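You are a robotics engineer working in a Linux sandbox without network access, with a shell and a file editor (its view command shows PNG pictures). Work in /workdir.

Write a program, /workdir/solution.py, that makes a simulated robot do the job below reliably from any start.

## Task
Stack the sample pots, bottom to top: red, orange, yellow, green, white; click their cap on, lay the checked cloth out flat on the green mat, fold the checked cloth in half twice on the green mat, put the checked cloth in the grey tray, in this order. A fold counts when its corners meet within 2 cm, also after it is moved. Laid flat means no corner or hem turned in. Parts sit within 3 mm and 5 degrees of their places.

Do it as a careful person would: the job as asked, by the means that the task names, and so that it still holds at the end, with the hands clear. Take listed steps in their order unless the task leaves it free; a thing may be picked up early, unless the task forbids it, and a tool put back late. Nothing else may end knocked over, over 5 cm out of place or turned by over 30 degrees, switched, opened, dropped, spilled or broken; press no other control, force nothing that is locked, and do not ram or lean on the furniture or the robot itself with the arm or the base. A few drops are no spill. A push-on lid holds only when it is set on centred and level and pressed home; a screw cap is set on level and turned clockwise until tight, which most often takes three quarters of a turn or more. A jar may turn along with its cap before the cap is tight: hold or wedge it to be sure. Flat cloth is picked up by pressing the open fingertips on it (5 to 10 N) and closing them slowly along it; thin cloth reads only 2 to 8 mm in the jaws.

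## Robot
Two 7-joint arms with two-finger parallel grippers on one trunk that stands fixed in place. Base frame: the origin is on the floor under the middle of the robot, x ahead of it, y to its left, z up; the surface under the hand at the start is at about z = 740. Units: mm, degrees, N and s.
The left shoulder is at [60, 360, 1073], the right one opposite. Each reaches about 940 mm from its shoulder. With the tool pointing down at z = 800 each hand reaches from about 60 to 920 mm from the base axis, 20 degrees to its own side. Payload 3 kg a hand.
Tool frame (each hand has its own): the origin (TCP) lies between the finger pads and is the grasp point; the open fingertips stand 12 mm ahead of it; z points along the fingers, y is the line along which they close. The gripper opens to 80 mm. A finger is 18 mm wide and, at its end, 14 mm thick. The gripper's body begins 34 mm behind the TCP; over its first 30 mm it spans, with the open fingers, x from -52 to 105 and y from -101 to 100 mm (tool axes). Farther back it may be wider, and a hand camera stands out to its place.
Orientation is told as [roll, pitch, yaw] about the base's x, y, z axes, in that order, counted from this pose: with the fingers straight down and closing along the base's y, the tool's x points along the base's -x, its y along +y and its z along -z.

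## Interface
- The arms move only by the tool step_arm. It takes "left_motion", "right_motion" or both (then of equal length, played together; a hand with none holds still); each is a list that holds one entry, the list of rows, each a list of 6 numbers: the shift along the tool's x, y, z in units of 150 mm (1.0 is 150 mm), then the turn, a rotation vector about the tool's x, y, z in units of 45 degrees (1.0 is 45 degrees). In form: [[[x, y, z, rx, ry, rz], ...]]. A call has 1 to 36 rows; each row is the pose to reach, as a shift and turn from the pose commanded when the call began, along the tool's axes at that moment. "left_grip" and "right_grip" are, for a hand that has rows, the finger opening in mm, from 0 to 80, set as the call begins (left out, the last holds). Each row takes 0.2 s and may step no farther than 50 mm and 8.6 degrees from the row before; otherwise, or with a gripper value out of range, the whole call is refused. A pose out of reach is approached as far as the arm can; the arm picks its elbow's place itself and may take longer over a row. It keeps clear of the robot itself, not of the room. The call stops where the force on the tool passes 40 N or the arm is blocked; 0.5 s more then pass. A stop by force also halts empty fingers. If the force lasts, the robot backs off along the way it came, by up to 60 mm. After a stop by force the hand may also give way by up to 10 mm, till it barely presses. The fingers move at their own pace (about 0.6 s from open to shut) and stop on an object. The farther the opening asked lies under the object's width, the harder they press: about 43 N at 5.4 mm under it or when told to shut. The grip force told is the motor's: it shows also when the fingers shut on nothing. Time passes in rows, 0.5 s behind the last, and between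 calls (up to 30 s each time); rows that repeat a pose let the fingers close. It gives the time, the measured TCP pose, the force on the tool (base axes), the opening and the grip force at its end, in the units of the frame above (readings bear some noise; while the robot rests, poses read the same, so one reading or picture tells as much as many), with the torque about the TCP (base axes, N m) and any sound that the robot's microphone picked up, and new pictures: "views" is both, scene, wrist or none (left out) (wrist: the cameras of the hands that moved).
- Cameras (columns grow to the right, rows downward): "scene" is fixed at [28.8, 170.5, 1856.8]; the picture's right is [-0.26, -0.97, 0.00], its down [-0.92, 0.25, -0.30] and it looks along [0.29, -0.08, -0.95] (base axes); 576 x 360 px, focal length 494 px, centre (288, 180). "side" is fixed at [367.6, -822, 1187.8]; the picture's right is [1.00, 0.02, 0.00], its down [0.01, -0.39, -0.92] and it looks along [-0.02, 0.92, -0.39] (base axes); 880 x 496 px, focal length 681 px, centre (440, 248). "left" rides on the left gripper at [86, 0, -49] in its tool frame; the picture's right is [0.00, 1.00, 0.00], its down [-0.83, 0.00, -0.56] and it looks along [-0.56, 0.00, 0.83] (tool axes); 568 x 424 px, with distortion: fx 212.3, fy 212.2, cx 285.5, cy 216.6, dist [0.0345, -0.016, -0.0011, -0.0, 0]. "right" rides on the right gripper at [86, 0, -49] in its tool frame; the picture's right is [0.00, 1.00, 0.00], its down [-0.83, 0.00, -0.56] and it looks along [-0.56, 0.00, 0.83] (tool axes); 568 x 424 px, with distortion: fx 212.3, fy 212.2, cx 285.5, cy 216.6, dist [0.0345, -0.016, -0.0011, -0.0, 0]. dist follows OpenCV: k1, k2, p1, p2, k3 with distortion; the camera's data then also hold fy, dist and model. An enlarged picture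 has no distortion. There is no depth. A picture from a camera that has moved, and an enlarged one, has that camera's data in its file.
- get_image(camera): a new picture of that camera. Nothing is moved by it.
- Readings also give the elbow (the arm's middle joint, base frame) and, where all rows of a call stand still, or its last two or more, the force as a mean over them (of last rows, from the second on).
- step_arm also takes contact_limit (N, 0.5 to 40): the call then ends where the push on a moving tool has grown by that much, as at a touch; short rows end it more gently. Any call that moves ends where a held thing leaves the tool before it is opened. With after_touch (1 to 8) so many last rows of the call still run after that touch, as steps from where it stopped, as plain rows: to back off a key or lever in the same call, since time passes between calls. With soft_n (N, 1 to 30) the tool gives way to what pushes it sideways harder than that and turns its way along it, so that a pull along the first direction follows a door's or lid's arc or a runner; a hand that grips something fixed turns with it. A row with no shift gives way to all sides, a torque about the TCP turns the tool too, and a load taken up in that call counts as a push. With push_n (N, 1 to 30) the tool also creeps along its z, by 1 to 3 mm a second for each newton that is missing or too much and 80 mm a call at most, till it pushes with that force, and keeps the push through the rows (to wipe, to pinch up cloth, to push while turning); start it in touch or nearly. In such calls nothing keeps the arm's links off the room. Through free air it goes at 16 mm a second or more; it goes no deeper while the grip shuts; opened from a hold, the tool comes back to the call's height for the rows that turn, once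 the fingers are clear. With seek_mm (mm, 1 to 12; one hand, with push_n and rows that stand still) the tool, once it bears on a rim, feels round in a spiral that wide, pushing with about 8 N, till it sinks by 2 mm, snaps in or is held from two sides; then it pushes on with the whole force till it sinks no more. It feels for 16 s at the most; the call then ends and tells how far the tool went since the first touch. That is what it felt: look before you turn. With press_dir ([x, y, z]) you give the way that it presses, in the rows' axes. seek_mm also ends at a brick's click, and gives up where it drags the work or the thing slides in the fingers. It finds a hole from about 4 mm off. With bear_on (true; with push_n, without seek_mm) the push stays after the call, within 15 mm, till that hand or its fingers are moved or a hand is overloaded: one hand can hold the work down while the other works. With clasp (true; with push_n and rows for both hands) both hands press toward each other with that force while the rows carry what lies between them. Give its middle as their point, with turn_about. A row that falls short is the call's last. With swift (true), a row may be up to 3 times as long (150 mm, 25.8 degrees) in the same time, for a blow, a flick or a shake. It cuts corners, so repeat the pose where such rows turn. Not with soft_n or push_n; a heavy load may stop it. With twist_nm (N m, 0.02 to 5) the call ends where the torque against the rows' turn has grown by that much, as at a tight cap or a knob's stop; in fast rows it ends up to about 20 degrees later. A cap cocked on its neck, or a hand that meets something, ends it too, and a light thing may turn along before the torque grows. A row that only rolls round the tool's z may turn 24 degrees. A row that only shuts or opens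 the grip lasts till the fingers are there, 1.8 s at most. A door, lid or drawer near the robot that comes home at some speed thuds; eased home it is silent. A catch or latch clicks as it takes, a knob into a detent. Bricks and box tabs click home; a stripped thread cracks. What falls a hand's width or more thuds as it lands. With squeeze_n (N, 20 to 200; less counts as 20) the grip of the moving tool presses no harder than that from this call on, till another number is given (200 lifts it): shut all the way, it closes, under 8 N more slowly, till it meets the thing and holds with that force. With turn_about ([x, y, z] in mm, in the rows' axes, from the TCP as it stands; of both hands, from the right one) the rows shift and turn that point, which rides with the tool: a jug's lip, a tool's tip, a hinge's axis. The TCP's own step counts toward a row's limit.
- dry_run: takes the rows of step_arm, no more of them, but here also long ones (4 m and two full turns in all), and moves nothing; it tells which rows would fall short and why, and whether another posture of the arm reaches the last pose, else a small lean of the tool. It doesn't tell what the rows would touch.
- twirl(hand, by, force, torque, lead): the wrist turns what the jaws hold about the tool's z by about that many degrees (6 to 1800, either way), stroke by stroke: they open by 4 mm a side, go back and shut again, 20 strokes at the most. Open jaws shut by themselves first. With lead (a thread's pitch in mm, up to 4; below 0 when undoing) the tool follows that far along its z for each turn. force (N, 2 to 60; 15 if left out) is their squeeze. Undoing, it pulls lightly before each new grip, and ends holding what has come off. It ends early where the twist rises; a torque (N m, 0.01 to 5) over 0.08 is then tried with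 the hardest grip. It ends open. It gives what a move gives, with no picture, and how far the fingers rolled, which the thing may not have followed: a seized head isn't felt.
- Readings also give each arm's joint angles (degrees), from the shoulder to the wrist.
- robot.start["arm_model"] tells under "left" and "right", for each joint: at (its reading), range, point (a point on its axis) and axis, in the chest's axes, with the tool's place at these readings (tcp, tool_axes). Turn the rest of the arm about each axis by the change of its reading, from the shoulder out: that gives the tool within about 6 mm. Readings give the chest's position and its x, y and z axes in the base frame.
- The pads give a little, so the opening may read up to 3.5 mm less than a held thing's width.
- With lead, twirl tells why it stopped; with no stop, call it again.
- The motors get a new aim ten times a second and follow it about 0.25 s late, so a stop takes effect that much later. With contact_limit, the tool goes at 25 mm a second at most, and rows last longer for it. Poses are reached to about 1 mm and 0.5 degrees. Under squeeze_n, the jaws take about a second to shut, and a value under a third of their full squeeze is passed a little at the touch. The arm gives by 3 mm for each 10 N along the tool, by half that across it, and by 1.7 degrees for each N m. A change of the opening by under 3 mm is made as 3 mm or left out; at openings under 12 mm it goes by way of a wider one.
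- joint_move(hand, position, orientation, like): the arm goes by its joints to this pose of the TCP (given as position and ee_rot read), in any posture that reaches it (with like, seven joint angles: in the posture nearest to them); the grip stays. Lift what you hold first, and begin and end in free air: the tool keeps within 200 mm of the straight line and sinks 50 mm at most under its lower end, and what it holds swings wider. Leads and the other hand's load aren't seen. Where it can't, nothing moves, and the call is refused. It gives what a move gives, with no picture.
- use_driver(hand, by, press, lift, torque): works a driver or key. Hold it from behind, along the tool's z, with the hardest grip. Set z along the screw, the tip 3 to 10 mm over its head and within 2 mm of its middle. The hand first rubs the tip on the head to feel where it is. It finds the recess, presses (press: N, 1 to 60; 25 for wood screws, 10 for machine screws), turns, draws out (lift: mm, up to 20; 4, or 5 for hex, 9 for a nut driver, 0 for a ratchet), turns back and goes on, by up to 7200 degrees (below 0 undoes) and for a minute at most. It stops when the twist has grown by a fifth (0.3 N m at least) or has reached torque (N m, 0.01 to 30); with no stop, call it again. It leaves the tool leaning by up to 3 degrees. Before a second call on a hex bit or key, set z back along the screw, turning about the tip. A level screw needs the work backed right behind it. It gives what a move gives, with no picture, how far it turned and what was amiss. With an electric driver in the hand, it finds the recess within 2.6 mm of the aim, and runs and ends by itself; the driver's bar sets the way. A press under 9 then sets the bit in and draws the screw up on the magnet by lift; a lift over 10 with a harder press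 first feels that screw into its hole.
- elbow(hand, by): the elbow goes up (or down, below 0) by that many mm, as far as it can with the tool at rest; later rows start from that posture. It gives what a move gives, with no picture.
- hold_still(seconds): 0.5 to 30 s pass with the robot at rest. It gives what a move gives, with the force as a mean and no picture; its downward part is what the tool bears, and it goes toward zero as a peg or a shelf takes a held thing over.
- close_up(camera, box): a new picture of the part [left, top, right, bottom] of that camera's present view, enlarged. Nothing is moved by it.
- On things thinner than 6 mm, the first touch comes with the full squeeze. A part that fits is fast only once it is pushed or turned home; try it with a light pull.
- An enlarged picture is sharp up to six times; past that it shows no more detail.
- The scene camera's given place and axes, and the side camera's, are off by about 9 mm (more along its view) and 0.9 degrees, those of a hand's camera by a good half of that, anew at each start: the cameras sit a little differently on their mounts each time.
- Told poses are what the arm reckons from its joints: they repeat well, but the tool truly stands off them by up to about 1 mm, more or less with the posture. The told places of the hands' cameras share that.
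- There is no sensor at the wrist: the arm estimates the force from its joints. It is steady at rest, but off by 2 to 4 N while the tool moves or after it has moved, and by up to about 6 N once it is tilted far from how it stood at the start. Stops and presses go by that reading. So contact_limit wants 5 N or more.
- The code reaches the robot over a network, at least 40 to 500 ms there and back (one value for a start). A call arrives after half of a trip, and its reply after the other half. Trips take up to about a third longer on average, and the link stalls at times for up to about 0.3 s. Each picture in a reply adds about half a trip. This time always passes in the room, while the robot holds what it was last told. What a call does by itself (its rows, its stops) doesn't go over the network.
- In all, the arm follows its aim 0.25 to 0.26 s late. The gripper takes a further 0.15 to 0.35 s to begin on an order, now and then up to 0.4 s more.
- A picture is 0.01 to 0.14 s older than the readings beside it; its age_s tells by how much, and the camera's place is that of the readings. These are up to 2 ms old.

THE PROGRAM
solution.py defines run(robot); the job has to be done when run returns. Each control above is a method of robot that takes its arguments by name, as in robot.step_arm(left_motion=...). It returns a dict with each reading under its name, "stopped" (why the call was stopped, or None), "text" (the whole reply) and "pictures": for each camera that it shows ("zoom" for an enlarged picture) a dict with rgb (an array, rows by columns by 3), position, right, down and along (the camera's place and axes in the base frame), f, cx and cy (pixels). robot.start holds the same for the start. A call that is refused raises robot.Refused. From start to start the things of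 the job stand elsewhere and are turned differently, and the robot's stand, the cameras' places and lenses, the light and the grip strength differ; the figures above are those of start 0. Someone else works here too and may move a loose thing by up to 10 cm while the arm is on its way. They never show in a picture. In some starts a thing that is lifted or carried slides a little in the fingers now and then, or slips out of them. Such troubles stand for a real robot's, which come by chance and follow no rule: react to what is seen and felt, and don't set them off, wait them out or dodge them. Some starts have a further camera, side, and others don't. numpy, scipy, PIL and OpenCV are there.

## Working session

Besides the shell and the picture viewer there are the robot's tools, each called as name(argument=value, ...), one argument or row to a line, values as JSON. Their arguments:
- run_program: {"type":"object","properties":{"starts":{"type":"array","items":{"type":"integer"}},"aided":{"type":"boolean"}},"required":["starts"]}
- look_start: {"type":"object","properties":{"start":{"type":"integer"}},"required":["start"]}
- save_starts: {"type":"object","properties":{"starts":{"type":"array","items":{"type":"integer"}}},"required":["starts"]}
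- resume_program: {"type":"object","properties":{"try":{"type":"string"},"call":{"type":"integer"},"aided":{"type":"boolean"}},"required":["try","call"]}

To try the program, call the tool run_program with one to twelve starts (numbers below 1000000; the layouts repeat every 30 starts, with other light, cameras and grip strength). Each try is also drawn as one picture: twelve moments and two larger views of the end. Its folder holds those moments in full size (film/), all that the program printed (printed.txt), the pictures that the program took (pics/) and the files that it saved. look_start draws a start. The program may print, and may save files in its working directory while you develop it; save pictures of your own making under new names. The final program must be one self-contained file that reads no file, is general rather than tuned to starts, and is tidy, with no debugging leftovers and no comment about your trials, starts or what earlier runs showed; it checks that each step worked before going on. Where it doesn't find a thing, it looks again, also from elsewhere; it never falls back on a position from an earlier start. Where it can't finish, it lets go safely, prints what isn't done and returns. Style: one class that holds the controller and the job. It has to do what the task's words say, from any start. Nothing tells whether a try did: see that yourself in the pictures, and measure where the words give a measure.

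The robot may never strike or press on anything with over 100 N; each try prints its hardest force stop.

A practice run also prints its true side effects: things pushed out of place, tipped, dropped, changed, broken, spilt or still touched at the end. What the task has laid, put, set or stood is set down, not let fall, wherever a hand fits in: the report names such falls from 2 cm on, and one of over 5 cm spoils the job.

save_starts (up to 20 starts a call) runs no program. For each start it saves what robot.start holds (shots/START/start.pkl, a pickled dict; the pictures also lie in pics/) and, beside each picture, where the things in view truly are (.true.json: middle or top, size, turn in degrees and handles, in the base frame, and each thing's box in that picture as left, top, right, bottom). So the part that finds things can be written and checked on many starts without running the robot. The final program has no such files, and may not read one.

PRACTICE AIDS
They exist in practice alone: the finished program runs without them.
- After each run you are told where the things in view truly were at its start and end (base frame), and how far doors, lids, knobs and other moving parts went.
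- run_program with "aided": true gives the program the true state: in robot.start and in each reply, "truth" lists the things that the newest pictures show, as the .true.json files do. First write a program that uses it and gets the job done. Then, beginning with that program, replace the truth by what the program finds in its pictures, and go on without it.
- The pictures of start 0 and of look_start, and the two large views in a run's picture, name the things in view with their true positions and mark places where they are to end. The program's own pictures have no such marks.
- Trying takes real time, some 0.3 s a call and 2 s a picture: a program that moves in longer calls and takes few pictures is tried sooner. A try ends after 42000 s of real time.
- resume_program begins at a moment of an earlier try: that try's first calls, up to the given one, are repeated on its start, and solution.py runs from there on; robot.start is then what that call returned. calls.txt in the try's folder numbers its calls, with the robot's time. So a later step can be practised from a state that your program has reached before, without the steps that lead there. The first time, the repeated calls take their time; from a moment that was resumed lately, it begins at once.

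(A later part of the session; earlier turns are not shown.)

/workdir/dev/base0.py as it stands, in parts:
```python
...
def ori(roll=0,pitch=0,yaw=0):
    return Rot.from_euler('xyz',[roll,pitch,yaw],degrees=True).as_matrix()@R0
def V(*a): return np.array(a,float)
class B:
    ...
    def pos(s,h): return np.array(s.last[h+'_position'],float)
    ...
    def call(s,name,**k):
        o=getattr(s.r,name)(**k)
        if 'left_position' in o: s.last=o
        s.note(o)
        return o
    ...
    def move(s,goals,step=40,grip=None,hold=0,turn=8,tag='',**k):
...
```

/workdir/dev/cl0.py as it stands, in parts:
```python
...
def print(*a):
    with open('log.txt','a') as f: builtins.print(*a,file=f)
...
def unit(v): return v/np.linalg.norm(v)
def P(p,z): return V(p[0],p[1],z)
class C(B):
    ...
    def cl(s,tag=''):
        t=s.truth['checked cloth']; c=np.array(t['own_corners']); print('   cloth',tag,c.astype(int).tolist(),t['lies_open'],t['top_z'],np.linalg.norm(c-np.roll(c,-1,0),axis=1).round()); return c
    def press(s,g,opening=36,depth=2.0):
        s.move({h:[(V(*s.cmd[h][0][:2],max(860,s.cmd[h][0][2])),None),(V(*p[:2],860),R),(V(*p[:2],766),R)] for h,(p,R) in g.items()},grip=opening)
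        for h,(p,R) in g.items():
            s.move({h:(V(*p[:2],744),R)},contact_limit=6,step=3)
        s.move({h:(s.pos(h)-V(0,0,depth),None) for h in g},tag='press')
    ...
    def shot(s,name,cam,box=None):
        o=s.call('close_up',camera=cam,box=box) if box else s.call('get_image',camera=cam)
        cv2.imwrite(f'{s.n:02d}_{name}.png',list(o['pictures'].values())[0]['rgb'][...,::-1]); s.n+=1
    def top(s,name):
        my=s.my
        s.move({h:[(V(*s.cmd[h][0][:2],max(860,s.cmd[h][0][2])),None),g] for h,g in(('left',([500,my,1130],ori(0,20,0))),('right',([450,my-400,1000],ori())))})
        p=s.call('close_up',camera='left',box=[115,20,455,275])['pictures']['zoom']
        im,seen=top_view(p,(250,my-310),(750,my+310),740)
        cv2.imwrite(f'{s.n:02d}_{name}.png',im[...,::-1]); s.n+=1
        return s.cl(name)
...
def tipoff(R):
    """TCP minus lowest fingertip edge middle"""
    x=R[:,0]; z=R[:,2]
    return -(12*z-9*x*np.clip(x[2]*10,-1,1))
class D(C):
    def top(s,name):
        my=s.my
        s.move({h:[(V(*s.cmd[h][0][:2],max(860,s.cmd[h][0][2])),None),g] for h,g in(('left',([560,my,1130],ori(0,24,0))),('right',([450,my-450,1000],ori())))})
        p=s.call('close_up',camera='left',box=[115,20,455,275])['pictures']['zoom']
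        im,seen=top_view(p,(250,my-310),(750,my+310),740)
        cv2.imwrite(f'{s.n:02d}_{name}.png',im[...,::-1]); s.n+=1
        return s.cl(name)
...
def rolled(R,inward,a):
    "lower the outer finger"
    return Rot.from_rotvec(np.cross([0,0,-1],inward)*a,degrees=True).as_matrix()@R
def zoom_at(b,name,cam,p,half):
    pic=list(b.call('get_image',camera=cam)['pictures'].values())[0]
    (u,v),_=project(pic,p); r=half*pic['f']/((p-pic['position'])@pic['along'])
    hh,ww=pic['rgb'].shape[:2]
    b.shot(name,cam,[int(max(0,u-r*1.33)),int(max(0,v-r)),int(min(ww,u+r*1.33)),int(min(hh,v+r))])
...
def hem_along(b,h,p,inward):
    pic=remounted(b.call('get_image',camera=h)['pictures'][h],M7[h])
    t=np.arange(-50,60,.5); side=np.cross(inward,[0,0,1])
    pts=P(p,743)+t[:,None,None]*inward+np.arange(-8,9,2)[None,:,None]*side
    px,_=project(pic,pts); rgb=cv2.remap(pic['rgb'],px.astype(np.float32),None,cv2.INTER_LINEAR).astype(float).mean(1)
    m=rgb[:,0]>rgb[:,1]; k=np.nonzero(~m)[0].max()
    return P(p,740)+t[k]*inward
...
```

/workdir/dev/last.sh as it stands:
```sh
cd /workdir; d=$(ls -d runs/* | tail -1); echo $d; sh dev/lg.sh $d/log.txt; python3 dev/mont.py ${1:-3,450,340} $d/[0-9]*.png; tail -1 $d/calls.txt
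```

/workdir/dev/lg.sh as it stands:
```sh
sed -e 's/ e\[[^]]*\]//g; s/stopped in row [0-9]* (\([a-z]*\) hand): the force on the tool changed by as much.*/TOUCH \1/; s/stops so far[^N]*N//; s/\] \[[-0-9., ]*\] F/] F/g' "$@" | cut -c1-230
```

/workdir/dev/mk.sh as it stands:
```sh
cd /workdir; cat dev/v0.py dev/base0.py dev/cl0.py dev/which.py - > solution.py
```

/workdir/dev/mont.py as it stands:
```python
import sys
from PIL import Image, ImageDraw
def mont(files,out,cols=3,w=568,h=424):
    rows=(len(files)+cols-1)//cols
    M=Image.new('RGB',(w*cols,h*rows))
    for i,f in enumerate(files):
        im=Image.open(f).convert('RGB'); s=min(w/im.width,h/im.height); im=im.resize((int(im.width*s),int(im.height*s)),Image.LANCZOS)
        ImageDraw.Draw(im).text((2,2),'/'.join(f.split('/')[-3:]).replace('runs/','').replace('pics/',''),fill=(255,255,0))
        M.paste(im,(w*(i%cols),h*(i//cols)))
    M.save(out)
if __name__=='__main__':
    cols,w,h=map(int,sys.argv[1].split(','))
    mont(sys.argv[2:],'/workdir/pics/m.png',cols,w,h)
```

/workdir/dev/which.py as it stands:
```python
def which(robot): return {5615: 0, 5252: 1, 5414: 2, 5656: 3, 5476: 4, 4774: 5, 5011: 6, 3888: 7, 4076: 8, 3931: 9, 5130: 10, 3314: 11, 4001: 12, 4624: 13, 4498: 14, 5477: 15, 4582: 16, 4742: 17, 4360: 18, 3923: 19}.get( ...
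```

View /workdir/pics/m.png

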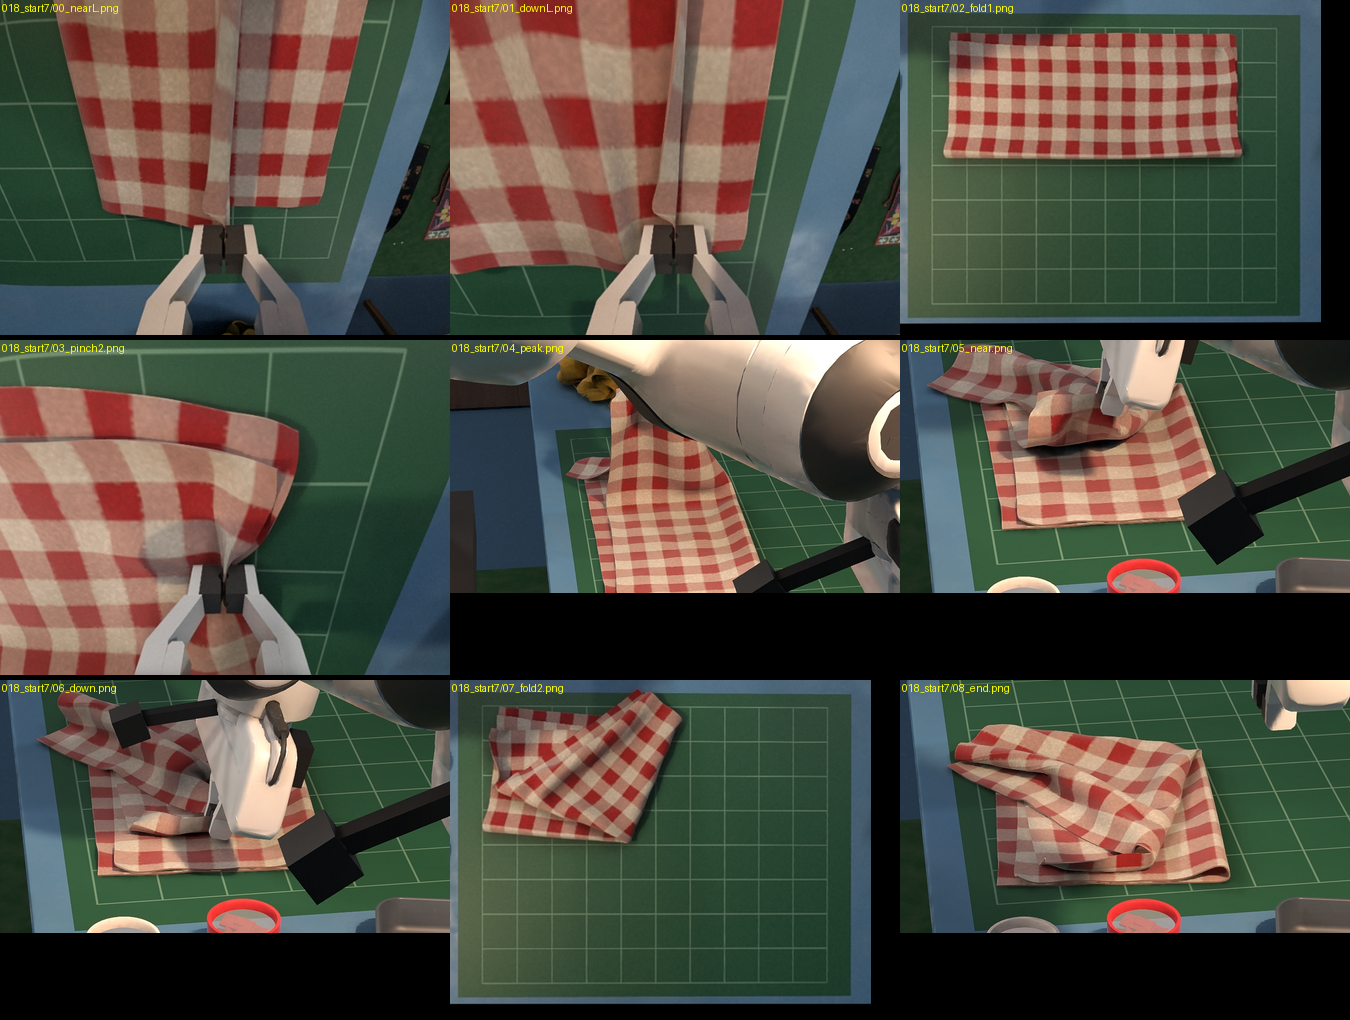

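```bash
cd /workdir && grep close_up runs/018_start7/calls.txt | tail -6 | head -2; sh dev/mk.sh <<'E'
import re
def run(robot):
    b=D(robot); h='left'
    b.move({'right':(V(450,-350,1000),None)})
    trials=[(a,g,d,sq) for a in (33,41,50) for g,d,sq in ((-5,3.5,200),(-5,3.5,40),(-9,3.5,200),(-5,1.5,200))]
    for n,(a,g,d,sq) in enumerate(trials):
        c=b.cl(); e=unit((c[2]-c[1])*V(1,1,0)); out=np.cross(e,[0,0,1])
        p=c[1+n%2]+out*(70+15*(n//2%3)); inw=e*(1-2*(n%2))
        yaw=np.degrees(np.arctan2(out[1],out[0]))
        R=ori(0,20,yaw)
        b.move({h:[(P(b.cmd[h][0],max(800,b.cmd[h][0][2])),None),(P(p,800),ori(0,20,yaw))]},grip=60)
        p=hem_along(b,h,p,inw)
        at=p+inw*(a-g)/2+tipoff(R)
        b.move({h:(at+V(0,0,10),R)},grip=a+g,squeeze_n=200)
        b.move({h:(at-V(0,0,6),None)},contact_limit=5,step=1.5)
        o=b.move({h:(b.pos(h)-V(0,0,d),None)},step=1.5); f=o[h+'_force'][2]; z=b.pos(h)[2]
        o=b.move({h:(None,None)},grip=0,squeeze_n=sq,hold=4); o1=o[h+'_opening']; f2=o[h+'_force'][2]; st=o['stopped']
        o=b.move({h:(at+V(0,0,25),None)},step=10)
        b.shot(f'{a}_{g}_{d}_{sq}',h,[165,170,405,350])
        o2=o[h+'_opening']
        b.move({h:(at+V(0,0,5),None)},step=10)
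        b.move({h:(None,None)},grip=20,squeeze_n=200)
        b.move({h:(at+V(0,0,5)-inw*55,None)},step=12)
        c=b.cl()
        print('T',n%2,'a,g,d,sq',a,g,d,sq,'z',z,'F',f,f2,'open',o1,o2,(st or '')[-90:-50],c[0]-c[1],c[3]-c[2])
    b.top('end')
E
```

```text
125 336.4 s close_up
134 355.7 s close_up
```

resume_program(
  try="018_start7",
  call=125,
  aided=true,
)

```text
start 7: the program ran to its end; ended at 605 s after 135 calls; force stops 3, the hardest at 58 N; side effects: none; picture: runs/019_start7/film.png
truly, at the start (base frame, mm): red sample pot middle [394.0, 50.0, 760.0], turned 6.0 degrees; orange sample pot middle [303.0, -157.0, 760.0], turned -87.0 degrees; yellow sample pot middle [383.0, -128.0, 760.0], turned -92.0 degrees; green sample pot middle [397.0, -49.0, 760.0], turned 36.0 degrees; white sample pot middle [307.0, 37.0, 760.0], turned -125.0 degrees; black pot cap middle [302.0, -61.0, 748.0], turned 5.0 degrees; checked cloth middle [445.0, 388.0, 763.0], its own corners [[411.0, 348.0, 741.0], [492.0, 271.0, 744.0], [400.0, 348.0, 741.0], [386.0, 559.0, 743.0]], 19% lying open; grey tray top [573.0, -45.0, 744.0], turned -90.0 degrees; grey tray middle [573.0, -45.0, 755.0], turned -90.0 degrees
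truly, at the end (base frame, mm): red sample pot middle [394.0, 50.0, 760.0], turned 6.0 degrees; orange sample pot middle [303.0, -157.0, 760.0], turned -87.0 degrees; yellow sample pot middle [383.0, -128.0, 760.0], turned -92.0 degrees; green sample pot middle [397.0, -49.0, 760.0], turned 36.0 degrees; white sample pot middle [307.0, 37.0, 760.0], turned -125.0 degrees; black pot cap middle [302.0, -61.0, 748.0], turned 5.0 degrees; checked cloth middle [397.0, 481.0, 744.0], its own corners [[326.0, 279.0, 751.0], [312.0, 271.0, 741.0], [322.0, 682.0, 741.0], [332.0, 678.0, 746.0]], 50% lying open; green mat top [498.0, 395.0, 740.0], turned -90.0 degrees; grey tray top [582.0, -67.0, 744.0], turned -102.0 degrees; grey tray middle [582.0, -67.0, 755.0], turned -102.0 degrees
```

```bash
cd /workdir && sh dev/last.sh 5,270,202 | grep '^T'
```

```text
T 0 a,g,d,sq 33 -5 3.5 200 z 756.4 F 7.8 10.9 open 0.2 0.0  [15.  0.  8.] [ 19. -10.   7.]
T 1 a,g,d,sq 33 -5 3.5 40 z 756.0 F 11.2 13.0 open 0.7 0.0  [15.  0.  8.] [ 17. -10.   7.]
T 0 a,g,d,sq 33 -9 3.5 200 z 756.4 F 6.4 13.9 open 0.0 0.0  [16.  1.  8.] [ 17. -10.   7.]
T 1 a,g,d,sq 33 -5 1.5 200 z 756.0 F 6.7 8.1 open 0.0 0.0  [16.  0.  8.] [ 16. -10.   7.]
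T 0 a,g,d,sq 41 -5 3.5 200 z 756.3 F 10.7 9.8 open 0.0 0.0  [15.  1.  8.] [17. -9.  7.]
T 1 a,g,d,sq 41 -5 3.5 40 z 755.9 F 15.9 15.5 open 2.0 2.0  [14.  4.  9.] [25. -3.  4.]
T 0 a,g,d,sq 41 -9 3.5 200 z 756.5 F 6.6 4.4 open 0.0 0.0 at 52 N (the readings are from after the [14.  3.  9.] [21. -3.  7.]
T 1 a,g,d,sq 41 -5 1.5 200 z 756.1 F 7.7 8.0 open 2.9 2.6  [13.  6.  9.] [29.  2.  8.]
T 0 a,g,d,sq 50 -5 3.5 200 z 756.1 F 21.1 9.0 open 2.0 2.0 at 58 N (the readings are from after the [10. 20.  9.] [23. -5.  7.]
T 1 a,g,d,sq 50 -5 3.5 40 z 755.3 F 10.0 12.9 open 8.8 3.4  [ 8. 17.  9.] [33.  8.  9.]
T 0 a,g,d,sq 50 -9 3.5 200 z 756.1 F 4.3 4.9 open 31.5 3.2 at 58 N (the readings are from after the [ 8. 10.  8.] [28.  0.  9.]
T 1 a,g,d,sq 50 -5 1.5 200 z 756.0 F 6.4 8.5 open 3.6 3.4  [14.  8. 10.] [10. -5.  6.]
```

View /workdir/pics/m.png

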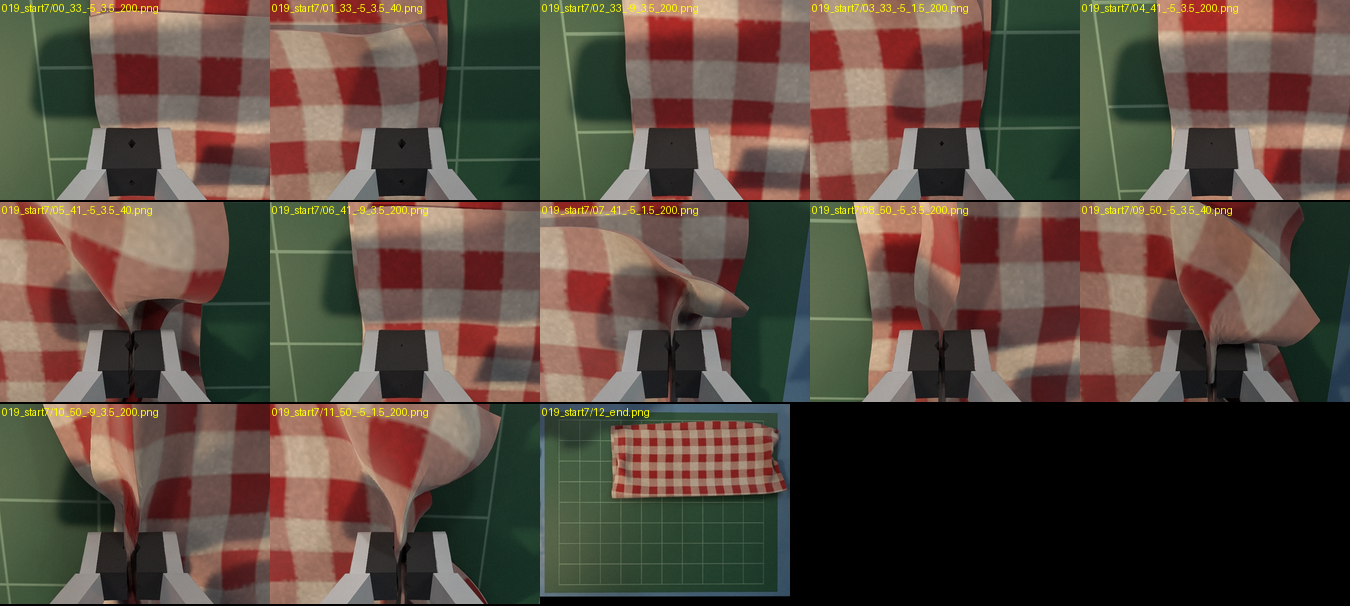

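```bash
cd /workdir && sh dev/mk.sh <<'E'
import re
def run(robot):
    b=D(robot); h='left'
    b.move({'right':(V(450,-350,1000),None)})
    trials=[(30,8,2.5,5),(30,8,1.5,5),(42,8,2,5),(42,8,1.2,5),(42,8,2,99),(42,8,1.2,99),(55,8,1.4,99),(55,8,1.4,5),(68,-8,0,99),(68,-8,0,5)]
    for n,(a,g,ro,stp) in enumerate(trials):
        c=b.cl(); e=unit((c[3]-c[0])*V(1,1,0)); out=np.cross(e,[0,0,1])
        p=c[3*(n%2)]-out*(50+15*(n//2%3)); inw=e*(1-2*(n%2))
        yaw=np.degrees(np.arctan2(out[1],out[0]))
        R=rolled(ori(0,0,yaw),inw,ro)
        b.move({h:[(P(b.cmd[h][0],max(800,b.cmd[h][0][2])),None),(P(p,800),ori(0,20,yaw))]},grip=60)
        p=hem_along(b,h,p,inw)
        at=p+inw*(a-g)/2+tipoff(R)
        b.move({h:(at+V(0,0,10),R)},grip=a+g,squeeze_n=200)
        b.move({h:(at-V(0,0,6),None)},contact_limit=5,step=1.5)
        o=b.move({h:(b.pos(h)-V(0,0,2.5),None)},step=1.5); f=o[h+'_force'][2]; z=b.pos(h)[2]; L=[]
        for w in list(np.arange(a+g-stp,11,-stp))+[0]:
            o=b.move({h:(P(at,z-2.5),R)},grip=float(w)); L.append((o[h+'_position'][2],o[h+'_force'][2]) if not o['stopped'] else 'STOP')
        o1=o[h+'_opening']
        o=b.move({h:(at+V(0,0,50)+inw*20,None)},step=15); c1=b.cl()
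        b.shot(f'{a}_{g}_{ro}_{stp}',h,[135,130,435,350])
        o2=o[h+'_opening']
        b.move({h:(at+V(0,0,5),None)},step=15)
        b.move({h:(None,None)},grip=20,squeeze_n=200)
        b.move({h:(at+V(0,0,5)-inw*55,None)},step=12)
        c=b.cl()
        print('T',n%2,'a,g,ro,stp',a,g,ro,stp,'z',z,'F',f,L[0],L[-1],L.count('STOP'),'open',o1,o2,c1[:,2],c[0]-c[1],c[3]-c[2])
    b.top('end')
E
```

```text
(no output)
```

resume_program(
  try="013_start7",
  call=143,
  aided=true,
)

```text
start 7: the program ran to its end; ended at 664 s after 156 calls; force stops 0; side effects: cloth tray was pushed out of place; picture: runs/020_start7/film.png
truly, at the start (base frame, mm): red sample pot middle [394.0, 50.0, 760.0], turned 6.0 degrees; orange sample pot middle [303.0, -157.0, 760.0], turned -87.0 degrees; yellow sample pot middle [383.0, -128.0, 760.0], turned -92.0 degrees; green sample pot middle [397.0, -49.0, 760.0], turned 36.0 degrees; white sample pot middle [307.0, 37.0, 760.0], turned -125.0 degrees; black pot cap middle [302.0, -61.0, 748.0], turned 5.0 degrees; checked cloth middle [445.0, 388.0, 763.0], its own corners [[411.0, 348.0, 741.0], [492.0, 271.0, 744.0], [400.0, 348.0, 741.0], [386.0, 559.0, 743.0]], 19% lying open; grey tray top [573.0, -45.0, 744.0], turned -90.0 degrees; grey tray middle [573.0, -45.0, 755.0], turned -90.0 degrees
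truly, at the end (base frame, mm): red sample pot middle [394.0, 50.0, 760.0], turned 6.0 degrees; orange sample pot middle [303.0, -157.0, 760.0], turned -87.0 degrees; yellow sample pot middle [383.0, -128.0, 760.0], turned -92.0 degrees; green sample pot middle [397.0, -49.0, 760.0], turned 36.0 degrees; white sample pot middle [307.0, 37.0, 760.0], turned -125.0 degrees; black pot cap middle [302.0, -61.0, 748.0], turned 5.0 degrees; checked cloth middle [580.0, 266.0, 744.0], its own corners [[633.0, 65.0, 741.0], [657.0, 61.0, 752.0], [658.0, 465.0, 743.0], [633.0, 440.0, 741.0]], 50% lying open; green mat top [498.0, 395.0, 740.0], turned -90.0 degrees; grey tray top [583.0, -126.0, 744.0], turned -99.0 degrees; grey tray middle [583.0, -126.0, 755.0], turned -99.0 degrees
```

```bash
cd /workdir && sh dev/last.sh 4,330,247 | grep '^T'
```

```text
T 0 a,g,ro,stp 30 8 2.5 5 z 754.1 F 7.5 (754.0, 12.5) (754.5, 10.9) 1 open 4.9 3.7 [791. 789. 754. 741.] [-26.   0.  -5.] [-23.   4. -13.]
T 1 a,g,ro,stp 30 8 1.5 5 z 753.9 F 8.6 (754.1, 12.5) (754.9, 21.0) 1 open 2.6 2.0 [754. 757. 794. 746.] [-26.  -2.  -3.] [-18.   0. -13.]
T 0 a,g,ro,stp 42 8 2 5 z 754.0 F 5.8 (754.0, 14.2) (754.4, 8.7) 2 open 4.6 4.1 [778. 767. 754. 741.] [-22.  -2. -11.] [-19.   1. -13.]
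T 1 a,g,ro,stp 42 8 1.2 5 z 754.0 F 8.8 (754.1, 11.1) (754.2, 22.0) 1 open 6.5 4.4 [741. 752. 797. 781.] [-20.  -6. -11.] [-21.   1. -12.]
T 0 a,g,ro,stp 42 8 2 99 z 754.2 F 7.8 (754.7, 10.8) (754.7, 10.8) 0 open 3.4 3.4 [775. 758. 753. 741.] [-26.   0.  -8.] [-21.   6. -13.]
T 1 a,g,ro,stp 42 8 1.2 99 z 753.8 F 8.8 (754.2, 13.5) (754.2, 13.5) 0 open 16.3 10.4 [741. 753. 790. 745.] [-20.  -5. -12.] [-21.   5. -12.]
T 0 a,g,ro,stp 55 8 1.4 99 z 754.3 F 8.6 (754.9, 14.5) (754.9, 14.5) 0 open 3.2 3.2 [777. 783. 754. 741.] [-10.  21.  -3.] [-19.   5. -13.]
T 1 a,g,ro,stp 55 8 1.4 5 z 753.9 F 7.9 (753.8, 12.8) (754.2, 39.3) 1 open 7.5 3.9 [741. 751. 814. 777.] [-16.  15. -10.] [-32.  -4.  -7.]
T 0 a,g,ro,stp 68 -8 0 99 z 755.4 F 6.4 (755.3, 12.5) (755.3, 12.5) 0 open 12.8 7.3 [770. 786. 750. 741.] [-7. 21. -6.] [-21.   4.  -9.]
T 1 a,g,ro,stp 68 -8 0 5 z 755.0 F 6.6 (754.9, 10.8) (754.9, 16.8) 2 open 7.1 4.1 [741. 751. 778. 745.] [-24.   4. -11.] [-21. -27.  -2.]
```

View /workdir/pics/m.png

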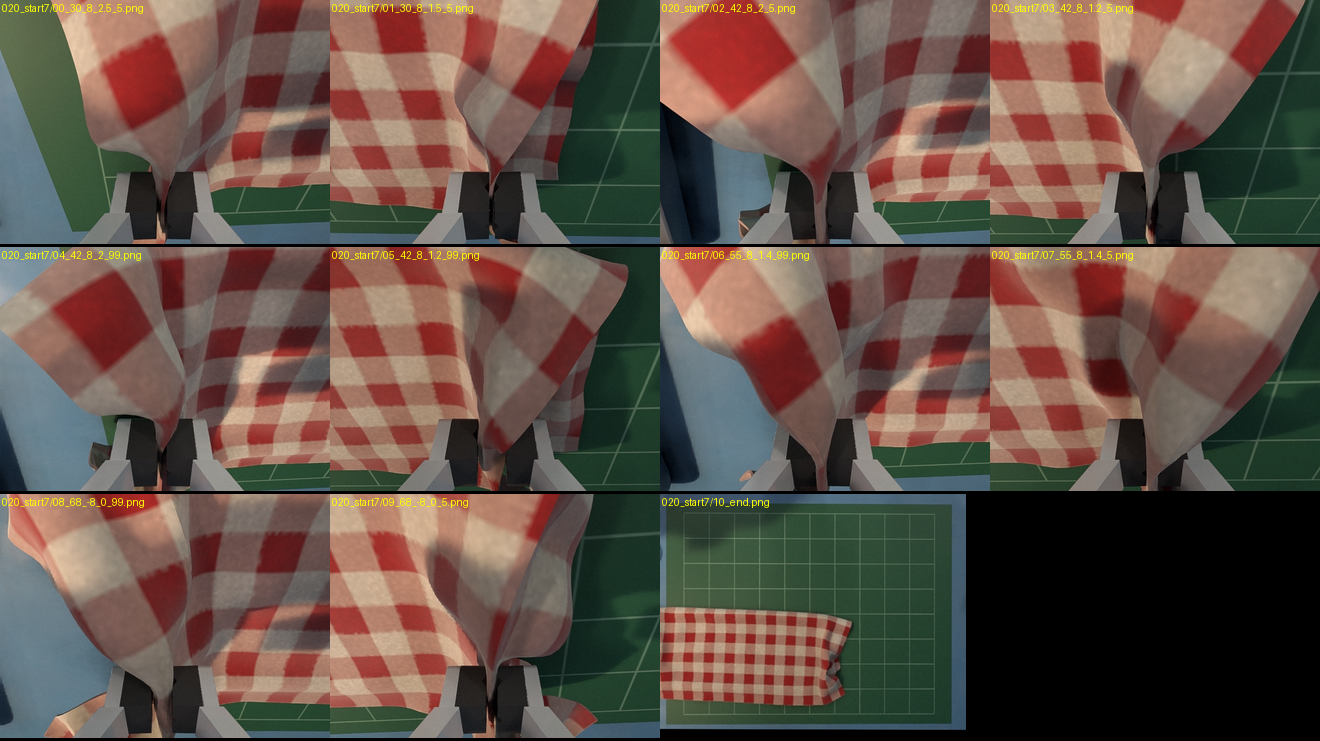

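```bash
cd /workdir && grep -o 'stopped.*' runs/020_start7/log.txt | grep -v 'changed by' | cut -c1-200 | sort | uniq -c | head -5; cat >> dev/cl0.py <<'E'
def bite(b,g,a=26,gap=8,roll=1.5,depth=2.0,stp=5):
    R={h:rolled(R,inw,roll) for h,(p,R,inw) in g.items()}
    at={h:P(p,740)+inw*(a-gap)/2+tipoff(R[h]) for h,(p,_,inw) in g.items()}
    b.move({h:[(P(b.cmd[h][0],max(860,b.cmd[h][0][2])),None),(P(at[h],860),R[h]),(at[h]+V(0,0,14),None)] for h in g},grip=a+gap,squeeze_n=200,tag='over')
    z={}
    for h in g: b.move({h:(at[h]-V(0,0,6),R[h])},contact_limit=5,step=1.5,tag='touch'); z[h]=b.pos(h)[2]
    goal={h:(P(at[h],z[h]-depth),R[h]) for h in g}
    b.move(goal,step=1.5,tag='press')
    for w in list(np.arange(a+gap-stp,11,-stp))+[0]:
        o=b.move(goal,grip=float(w),tag='shut' if w==0 else '')
    b.cl('shut')
    assert all(o[h+'_opening']>0.5 for h in g)
E
sh dev/mk.sh <<'E'
def run(robot):
    b=D(robot)
    b.press({'left':(V(560,480),ori(3,0,0)),'right':(V(560,220),ori(0,15,-90))},opening=20,depth=1)
    b.move({h:(b.cmd[h][0]+V(35,0,0),None) for h in H},step=4,tag='drag')
    c=b.cl()
    i=np.argsort(-c[:,0]); near=dict(zip(H,sorted(i[:2],key=lambda k:-c[k,1]))); far=dict(zip(H,sorted(i[2:],key=lambda k:-c[k,1])))
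    X=V(-1,0,0); Z=V(0,0,1); R={h:ori(0,15,90*SG[h]) for h in H}
    bite(b,{h:(c[near[h]]+V(0,-10*SG[h],0),R[h],X) for h in H},a=20); c=b.cl()
    p0={h:b.pos(h) for h in H}; p1={h:P(c[far[h]]-18*X+V(0,-10*SG[h],0),745)+tipoff(R[h]) for h in H}
    b.move({h:[(p0[h]+20*X+40*Z,R[h]),(P((p0[h]+p1[h])/2,755+140),R[h])] for h in H},step=25,tag='peak',grip=0); b.cl()
    b.move({h:(p1[h]-50*X+50*Z,R[h]) for h in H},step=20,tag='near'); c=b.cl()
    p1={h:P(c[far[h]]-18*X+V(0,-10*SG[h],0),745)+tipoff(R[h]) for h in H}
    b.move({h:(p1[h],R[h]) for h in H},step=12,tag='down'); b.cl()
    b.shot('downL','left')
    b.move({h:(None,None) for h in H},grip=14); b.cl()
    b.move({h:(p1[h]+45*X,None) for h in H},step=8); b.cl()
    c=b.top('fold1')
    h='left'; Y=V(0,-1,0); Q=ori(0,0,0)
    xm=c[:,0].mean()+75; yl=c[:,1].max(); yr=c[:,1].min()
    b.move({'right':(V(450,-350,1000),None)})
    bite(b,{h:(V(xm,yl,740),Q,Y)},a=30,roll=2.5); c=b.cl(); yr=c[:,1].min()
    b.shot('pinch2',h)
    p0=b.pos(h); p1=V(xm,yr+24,759)
    b.move({h:[(p0+V(0,-20,40),Q),(P((p0+p1)/2,755+160),Q)]},step=25,tag='peak',grip=0); b.cl()
    zoom_at(b,'peak','side',V(xm,350,820),150)
    b.move({h:(p1+V(0,50,50),Q)},step=20,tag='near'); c=b.cl()
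    zoom_at(b,'near','side',V(xm,200,780),100)
    b.move({h:(p1,Q)},step=12,tag='down'); b.cl()
    zoom_at(b,'down','side',V(xm,200,780),100)
    b.move({h:(None,None)},grip=16); b.cl()
    b.move({h:(p1+V(0,-50,0),None)},step=8); b.cl()
    b.top('fold2')
    zoom_at(b,'end','side',V(xm,200,780),100)
E
```

```text
      8 stopped in row 1 (left hand): the held thing left the tool; the commanded pose is now the measured one
```

resume_program(
  try="008_start7",
  call=111,
  aided=true,
)

```text
start 7: the program ran to its end; ended at 409 s after 47 calls; force stops 1, the hardest at 66 N; side effects: none; picture: runs/021_start7/film.png
truly, at the start (base frame, mm): red sample pot middle [394.0, 50.0, 760.0], turned 6.0 degrees; orange sample pot middle [303.0, -157.0, 760.0], turned -87.0 degrees; yellow sample pot middle [383.0, -128.0, 760.0], turned -92.0 degrees; green sample pot middle [397.0, -49.0, 760.0], turned 36.0 degrees; white sample pot middle [307.0, 37.0, 760.0], turned -125.0 degrees; black pot cap middle [302.0, -61.0, 748.0], turned 5.0 degrees; checked cloth middle [445.0, 388.0, 763.0], its own corners [[411.0, 348.0, 741.0], [492.0, 271.0, 744.0], [400.0, 348.0, 741.0], [386.0, 559.0, 743.0]], 19% lying open; grey tray top [573.0, -45.0, 744.0], turned -90.0 degrees; grey tray middle [573.0, -45.0, 755.0], turned -90.0 degrees
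truly, at the end (base frame, mm): red sample pot middle [394.0, 50.0, 760.0], turned 6.0 degrees; orange sample pot middle [303.0, -157.0, 760.0], turned -87.0 degrees; yellow sample pot middle [383.0, -128.0, 760.0], turned -92.0 degrees; green sample pot middle [397.0, -49.0, 760.0], turned 36.0 degrees; white sample pot middle [307.0, 37.0, 760.0], turned -125.0 degrees; black pot cap middle [302.0, -61.0, 748.0], turned 5.0 degrees; checked cloth middle [422.0, 230.0, 744.0], its own corners [[341.0, 129.0, 745.0], [336.0, 131.0, 741.0], [341.0, 135.0, 760.0], [340.0, 133.0, 745.0]], 26% lying open; green mat top [498.0, 395.0, 740.0], turned -90.0 degrees; grey tray top [582.0, -67.0, 744.0], turned -102.0 degrees; grey tray middle [582.0, -67.0, 755.0], turned -102.0 degrees
```

```bash
cd /workdir && sh dev/last.sh 4,340,255 | grep -E 'cloth|shut|stop|reach|close_up|down'
```

```text
   cloth  [[682, 150, 741], [328, 152, 741], [330, 565, 741], [684, 559, 749]] 0.98 749.0 [354. 413. 354. 409.]
shut 337.0 l [678.9, 543.6, 754.7] F[-0.4, 0.5, 18.1] o3.1 g8.8 r [676.1, 166.0, 755.2] F[-0.6, 0.7, 10.4] o2.6 g7.4
   cloth shut [[677, 160, 741], [338, 160, 741], [352, 575, 741], [679, 544, 757]] 0.98 757.0 [339. 415. 329. 384.]
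   cloth  [[677, 160, 741], [338, 160, 741], [352, 575, 741], [679, 544, 757]] 0.98 757.0 [339. 415. 329. 384.]
   cloth  [[516, 147, 877], [338, 162, 741], [349, 574, 741], [523, 551, 889]] 0.59 889.0 [225. 412. 230. 404.]
   cloth  [[406, 154, 800], [338, 162, 741], [349, 574, 741], [419, 560, 810]] 0.53 810.0 [ 90. 412.  99. 406.]
down 345.2 l [366.1, 558.2, 758.7] F[2.5, -0.1, 2.2] o2.2 g5.1 r [355.1, 177.8, 758.7] F[1.9, -0.2, -1.3] o2.0 g5.9
   cloth  [[354, 158, 753], [337, 162, 741], [336, 575, 741], [366, 558, 760]] 0.51 760.0 [ 21. 413.  39. 400.]
   cloth  [[350, 160, 755], [337, 163, 741], [337, 575, 741], [361, 558, 760]] 0.52 760.0 [ 19. 412.  35. 398.]
   cloth  [[342, 160, 745], [337, 163, 741], [336, 575, 741], [340, 564, 744]] 0.52 752.0 [  7. 412.  12. 404.]
   cloth fold1 [[342, 160, 745], [337, 163, 741], [336, 575, 741], [341, 564, 748]] 0.52 752.0 [  7. 412.  14. 404.]
 377.5 l [412.5, 563.5, 753.6] F[0.8, -0.1, 5.4] o17.3 g0.1  stopped in row 1 (left hand): the force on the tool passed its limit at 66 N (the readings are from after the stop); the commanded pose is now the measured one
shut 381.2 l [414.8, 565.1, 753.4] F[2.0, -2.8, 18.5] o6.1 g22.3 
   cloth shut [[341, 177, 745], [335, 180, 741], [343, 591, 741], [344, 582, 754]] 0.5 757.0 [  8. 411.  16. 405.]
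   cloth  [[341, 177, 745], [335, 180, 741], [343, 591, 741], [344, 582, 754]] 0.5 757.0 [  8. 411.  16. 405.]
   cloth  [[341, 177, 745], [335, 180, 741], [369, 426, 885], [357, 420, 898]] 0.3 915.0 [  8. 287.  19. 288.]
   cloth  [[341, 177, 745], [335, 180, 741], [362, 289, 784], [354, 284, 802]] 0.27 816.0 [  8. 120.  20. 122.]
down 392.2 l [414.0, 201.5, 760.4] F[0.8, 1.3, 6.0] o5.4 g39.7 
   cloth  [[342, 168, 745], [336, 171, 741], [348, 232, 748], [349, 222, 771]] 0.26 775.0 [ 8. 63. 25. 60.]
   cloth  [[342, 168, 745], [336, 170, 741], [344, 222, 762], [344, 200, 772]] 0.26 775.0 [ 7. 57. 24. 42.]
   cloth  [[341, 129, 745], [336, 131, 741], [345, 170, 771], [343, 145, 768]] 0.26 780.0 [ 7. 50. 25. 28.]
   cloth fold2 [[341, 129, 745], [336, 131, 741], [341, 135, 760], [340, 133, 745]] 0.26 761.0 [ 7. 20. 15.  4.]
158 408.4 s close_up
```

View /workdir/pics/m.png

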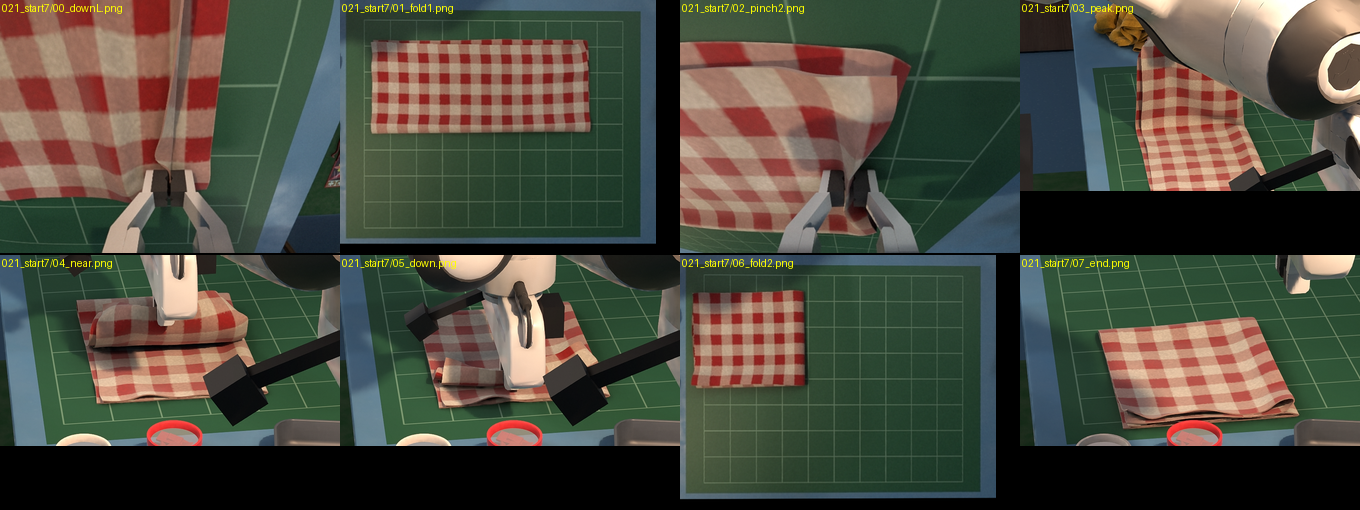

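```bash
cd /workdir && sh dev/mk.sh <<'E'
def run(robot):
    b=D(robot); h='right'
    b.move({'left':(V(500,560,1000),ori())})
    Q=ori(0,0,0); Y=V(0,1,0)
    b.press({h:(V(425,200),ori(0,0,90))},opening=70,depth=0.5)
    b.move({h:(b.cmd[h][0]+V(165,0,0),None)},step=10,tag='drag')
    c=b.cl(); xm=c[:,0].mean()+80
    bite(b,{h:(V(xm,c[:,1].min(),740),Q,Y)},a=42,roll=3.2); c=b.cl()
    b.shot('pinch',h)
    p0=b.pos(h); p1=V(582,-67,764)+95*V(-.208,-.978,0); Q1=ori(0,0,-12)
    b.move({h:[(p0+V(0,15,50),Q),(p0+V(0,0,90),Q)]},step=15,tag='up',grip=0); b.cl()
    b.shot('up',h)
    b.move({h:[(V(590,-30,850),Q1),(p1+V(10,45,50),Q1)]},step=20,tag='over'); b.cl()
    b.shot('over',h); zoom_at(b,'over','side',V(580,-60,780),130)
    b.move({h:(p1,Q1)},step=10,tag='down'); b.cl()
    b.shot('down',h)
    b.move({h:(None,None)},grip=22); b.cl()
    b.move({h:(p1+V(0,0,120),None)},step=15); b.cl()
    zoom_at(b,'end','side',V(580,-60,760),110)
    b.move({h:(V(600,-67,950),ori(0,25,0))}); b.shot('end',h)
E
```

```text
(no output)
```

resume_program(
  try="021_start7",
  call=158,
  aided=true,
)

```text
start 7: the program ran to its end; ended at 466 s after 31 calls; force stops 1, the hardest at 66 N; side effects: none; picture: runs/022_start7/film.png
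truly, at the start (base frame, mm): red sample pot middle [394.0, 50.0, 760.0], turned 6.0 degrees; orange sample pot middle [303.0, -157.0, 760.0], turned -87.0 degrees; yellow sample pot middle [383.0, -128.0, 760.0], turned -92.0 degrees; green sample pot middle [397.0, -49.0, 760.0], turned 36.0 degrees; white sample pot middle [307.0, 37.0, 760.0], turned -125.0 degrees; black pot cap middle [302.0, -61.0, 748.0], turned 5.0 degrees; checked cloth middle [445.0, 388.0, 763.0], its own corners [[411.0, 348.0, 741.0], [492.0, 271.0, 744.0], [400.0, 348.0, 741.0], [386.0, 559.0, 743.0]], 19% lying open; grey tray top [573.0, -45.0, 744.0], turned -90.0 degrees; grey tray middle [573.0, -45.0, 755.0], turned -90.0 degrees
truly, at the end (base frame, mm): red sample pot middle [394.0, 50.0, 760.0], turned 6.0 degrees; orange sample pot middle [303.0, -157.0, 760.0], turned -87.0 degrees; yellow sample pot middle [383.0, -128.0, 760.0], turned -92.0 degrees; green sample pot middle [397.0, -49.0, 760.0], turned 36.0 degrees; white sample pot middle [307.0, 37.0, 760.0], turned -125.0 degrees; black pot cap middle [302.0, -61.0, 748.0], turned 5.0 degrees; checked cloth middle [578.0, -87.0, 749.0], its own corners [[473.0, -161.0, 748.0], [476.0, -157.0, 745.0], [478.0, -159.0, 763.0], [473.0, -163.0, 749.0]], 26% lying open; green mat top [498.0, 395.0, 740.0], turned -90.0 degrees; grey tray top [582.0, -67.0, 744.0], turned -102.0 degrees; grey tray middle [582.0, -67.0, 755.0], turned -102.0 degrees; yellow t-shirt middle [391.0, 845.0, 770.0], its own corners (two of the hem, then the upper outer ends) [[314.0, 866.0, 742.0], [380.0, 816.0, 744.0], [379.0, 759.0, 741.0], [336.0, 934.0, 741.0]], the middle of its top edge [490.0, 820.0, 749.0], 17% lying open
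```

```bash
cd /workdir && sh dev/last.sh 4,340,255 | grep -E 'cloth|shut|stop|reach|close_up|down|drag|up'
```

```text
drag 423.6 r [589.9, 199.8, 755.9] F[-0.1, -0.9, 1.1] o69.5 g0.0 
   cloth  [[505, 128, 745], [500, 130, 741], [505, 134, 760], [504, 132, 746]] 0.26 761.0 [ 7. 20. 14.  4.]
 442.8 r [584.1, 145.6, 755.6] F[1.4, -0.7, 1.2] o18.4 g0.6  stopped in row 1 (right hand): the held thing left the tool; the commanded pose is now the measured one
shut 446.1 r [583.4, 144.7, 755.2] F[1.0, 0.2, 8.5] o4.1 g39.8 
   cloth shut [[512, 120, 755], [513, 121, 741], [505, 144, 778], [509, 124, 755]] 0.23 779.0 [14. 44. 31.  5.]
   cloth  [[512, 120, 755], [513, 121, 741], [505, 144, 778], [509, 124, 755]] 0.23 779.0 [14. 44. 31.  5.]
up 449.0 r [582.5, 143.9, 838.7] F[0.2, -1.0, -2.0] o3.7 g40.3 
   cloth  [[503, 141, 843], [510, 129, 833], [507, 177, 848], [500, 152, 848]] 0.18 856.0 [17. 50. 26. 12.]
   cloth  [[503, -138, 792], [507, -136, 776], [496, -84, 823], [504, -136, 795]] 0.21 833.0 [17. 71. 60.  4.]
down 457.4 r [561.3, -159.7, 764.3] F[1.0, 0.1, -0.8] o3.7 g39.9 
   cloth  [[479, -162, 761], [485, -160, 748], [483, -144, 780], [479, -160, 768]] 0.23 781.0 [14. 36. 20.  7.]
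   cloth  [[476, -163, 747], [479, -159, 745], [479, -154, 770], [475, -163, 759]] 0.24 779.0 [ 5. 25. 15. 12.]
   cloth  [[473, -161, 748], [476, -157, 745], [478, -159, 763], [473, -163, 749]] 0.26 772.0 [ 6. 18. 15.  2.]
```

View /workdir/pics/m.png

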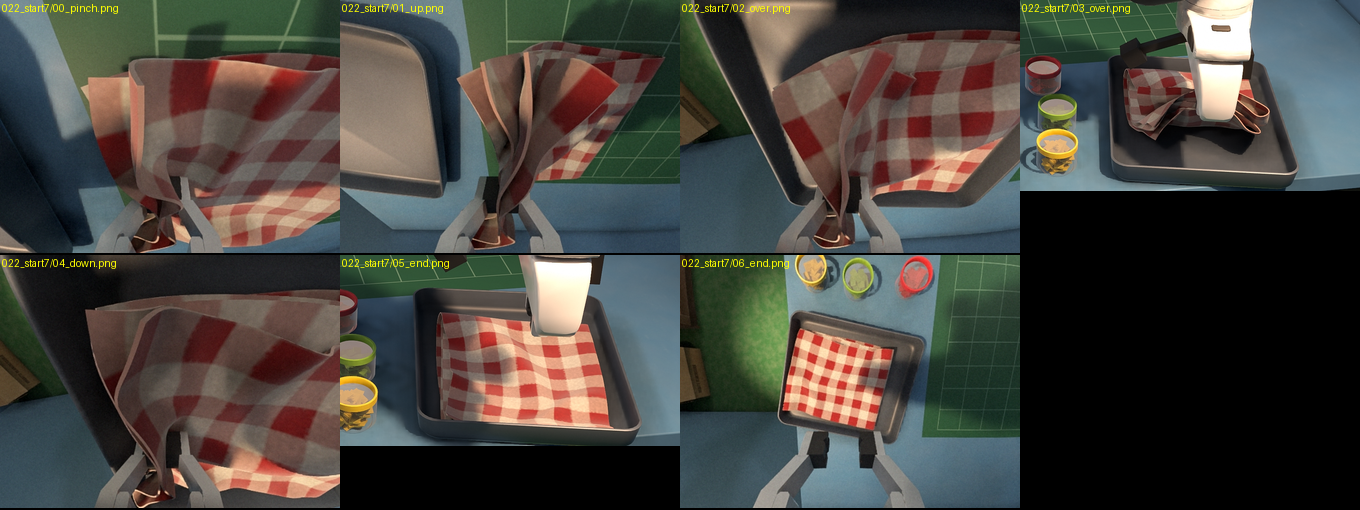

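```bash
cd /workdir && sh dev/mk.sh <<'E'
def run(robot):
    b=D(robot); h='right'
    b.move({'left':(V(500,560,1000),ori())})
    c=b.cl(); zoom_at(b,'before','side',c[1]+V(35,10,10),40)
    for off,t in ((V(10,12,0),0),(V(10,12,0),8),(V(12,30,0),2),(V(30,14,0),2)):
        c=b.cl(); p=c[1]+off
        b.move({h:[(P(p,850),ori(0,10,90)),(P(p,764),None)]},grip=0)
        b.move({h:(P(p,750),None)},contact_limit=5,step=1.5)
        b.move({h:(b.pos(h)-V(0,0,3),None)},step=1.5,tag='pat'); b.cl('pressed')
        if t: b.call('hold_still',seconds=t)
        b.move({h:(P(p,900),None)},step=20); b.cl('after')
        zoom_at(b,'after','side',c[1]+V(35,10,10),40)
    b.call('hold_still',seconds=20); b.cl('later')
E
```

```text
(no output)
```

resume_program(
  try="021_start7",
  call=158,
  aided=true,
)

```text
start 7: the program ran to its end; ended at 488 s after 31 calls; force stops 0; side effects: none; picture: runs/023_start7/film.png
truly, at the start (base frame, mm): red sample pot middle [394.0, 50.0, 760.0], turned 6.0 degrees; orange sample pot middle [303.0, -157.0, 760.0], turned -87.0 degrees; yellow sample pot middle [383.0, -128.0, 760.0], turned -92.0 degrees; green sample pot middle [397.0, -49.0, 760.0], turned 36.0 degrees; white sample pot middle [307.0, 37.0, 760.0], turned -125.0 degrees; black pot cap middle [302.0, -61.0, 748.0], turned 5.0 degrees; checked cloth middle [445.0, 388.0, 763.0], its own corners [[411.0, 348.0, 741.0], [492.0, 271.0, 744.0], [400.0, 348.0, 741.0], [386.0, 559.0, 743.0]], 19% lying open; grey tray top [573.0, -45.0, 744.0], turned -90.0 degrees; grey tray middle [573.0, -45.0, 755.0], turned -90.0 degrees
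truly, at the end (base frame, mm): red sample pot middle [394.0, 50.0, 760.0], turned 6.0 degrees; orange sample pot middle [303.0, -157.0, 760.0], turned -87.0 degrees; yellow sample pot middle [383.0, -128.0, 760.0], turned -92.0 degrees; green sample pot middle [397.0, -49.0, 760.0], turned 36.0 degrees; white sample pot middle [307.0, 37.0, 760.0], turned -125.0 degrees; black pot cap middle [302.0, -61.0, 748.0], turned 5.0 degrees; checked cloth middle [422.0, 230.0, 744.0], its own corners [[342.0, 129.0, 744.0], [337.0, 131.0, 741.0], [340.0, 134.0, 757.0], [340.0, 133.0, 745.0]], 26% lying open; green mat top [498.0, 395.0, 740.0], turned -90.0 degrees; grey tray top [582.0, -67.0, 744.0], turned -102.0 degrees; grey tray middle [582.0, -67.0, 755.0], turned -102.0 degrees; yellow t-shirt middle [391.0, 845.0, 770.0], its own corners (two of the hem, then the upper outer ends) [[314.0, 866.0, 742.0], [380.0, 816.0, 744.0], [379.0, 759.0, 741.0], [336.0, 934.0, 741.0]], the middle of its top edge [490.0, 820.0, 749.0], 17% lying open
```

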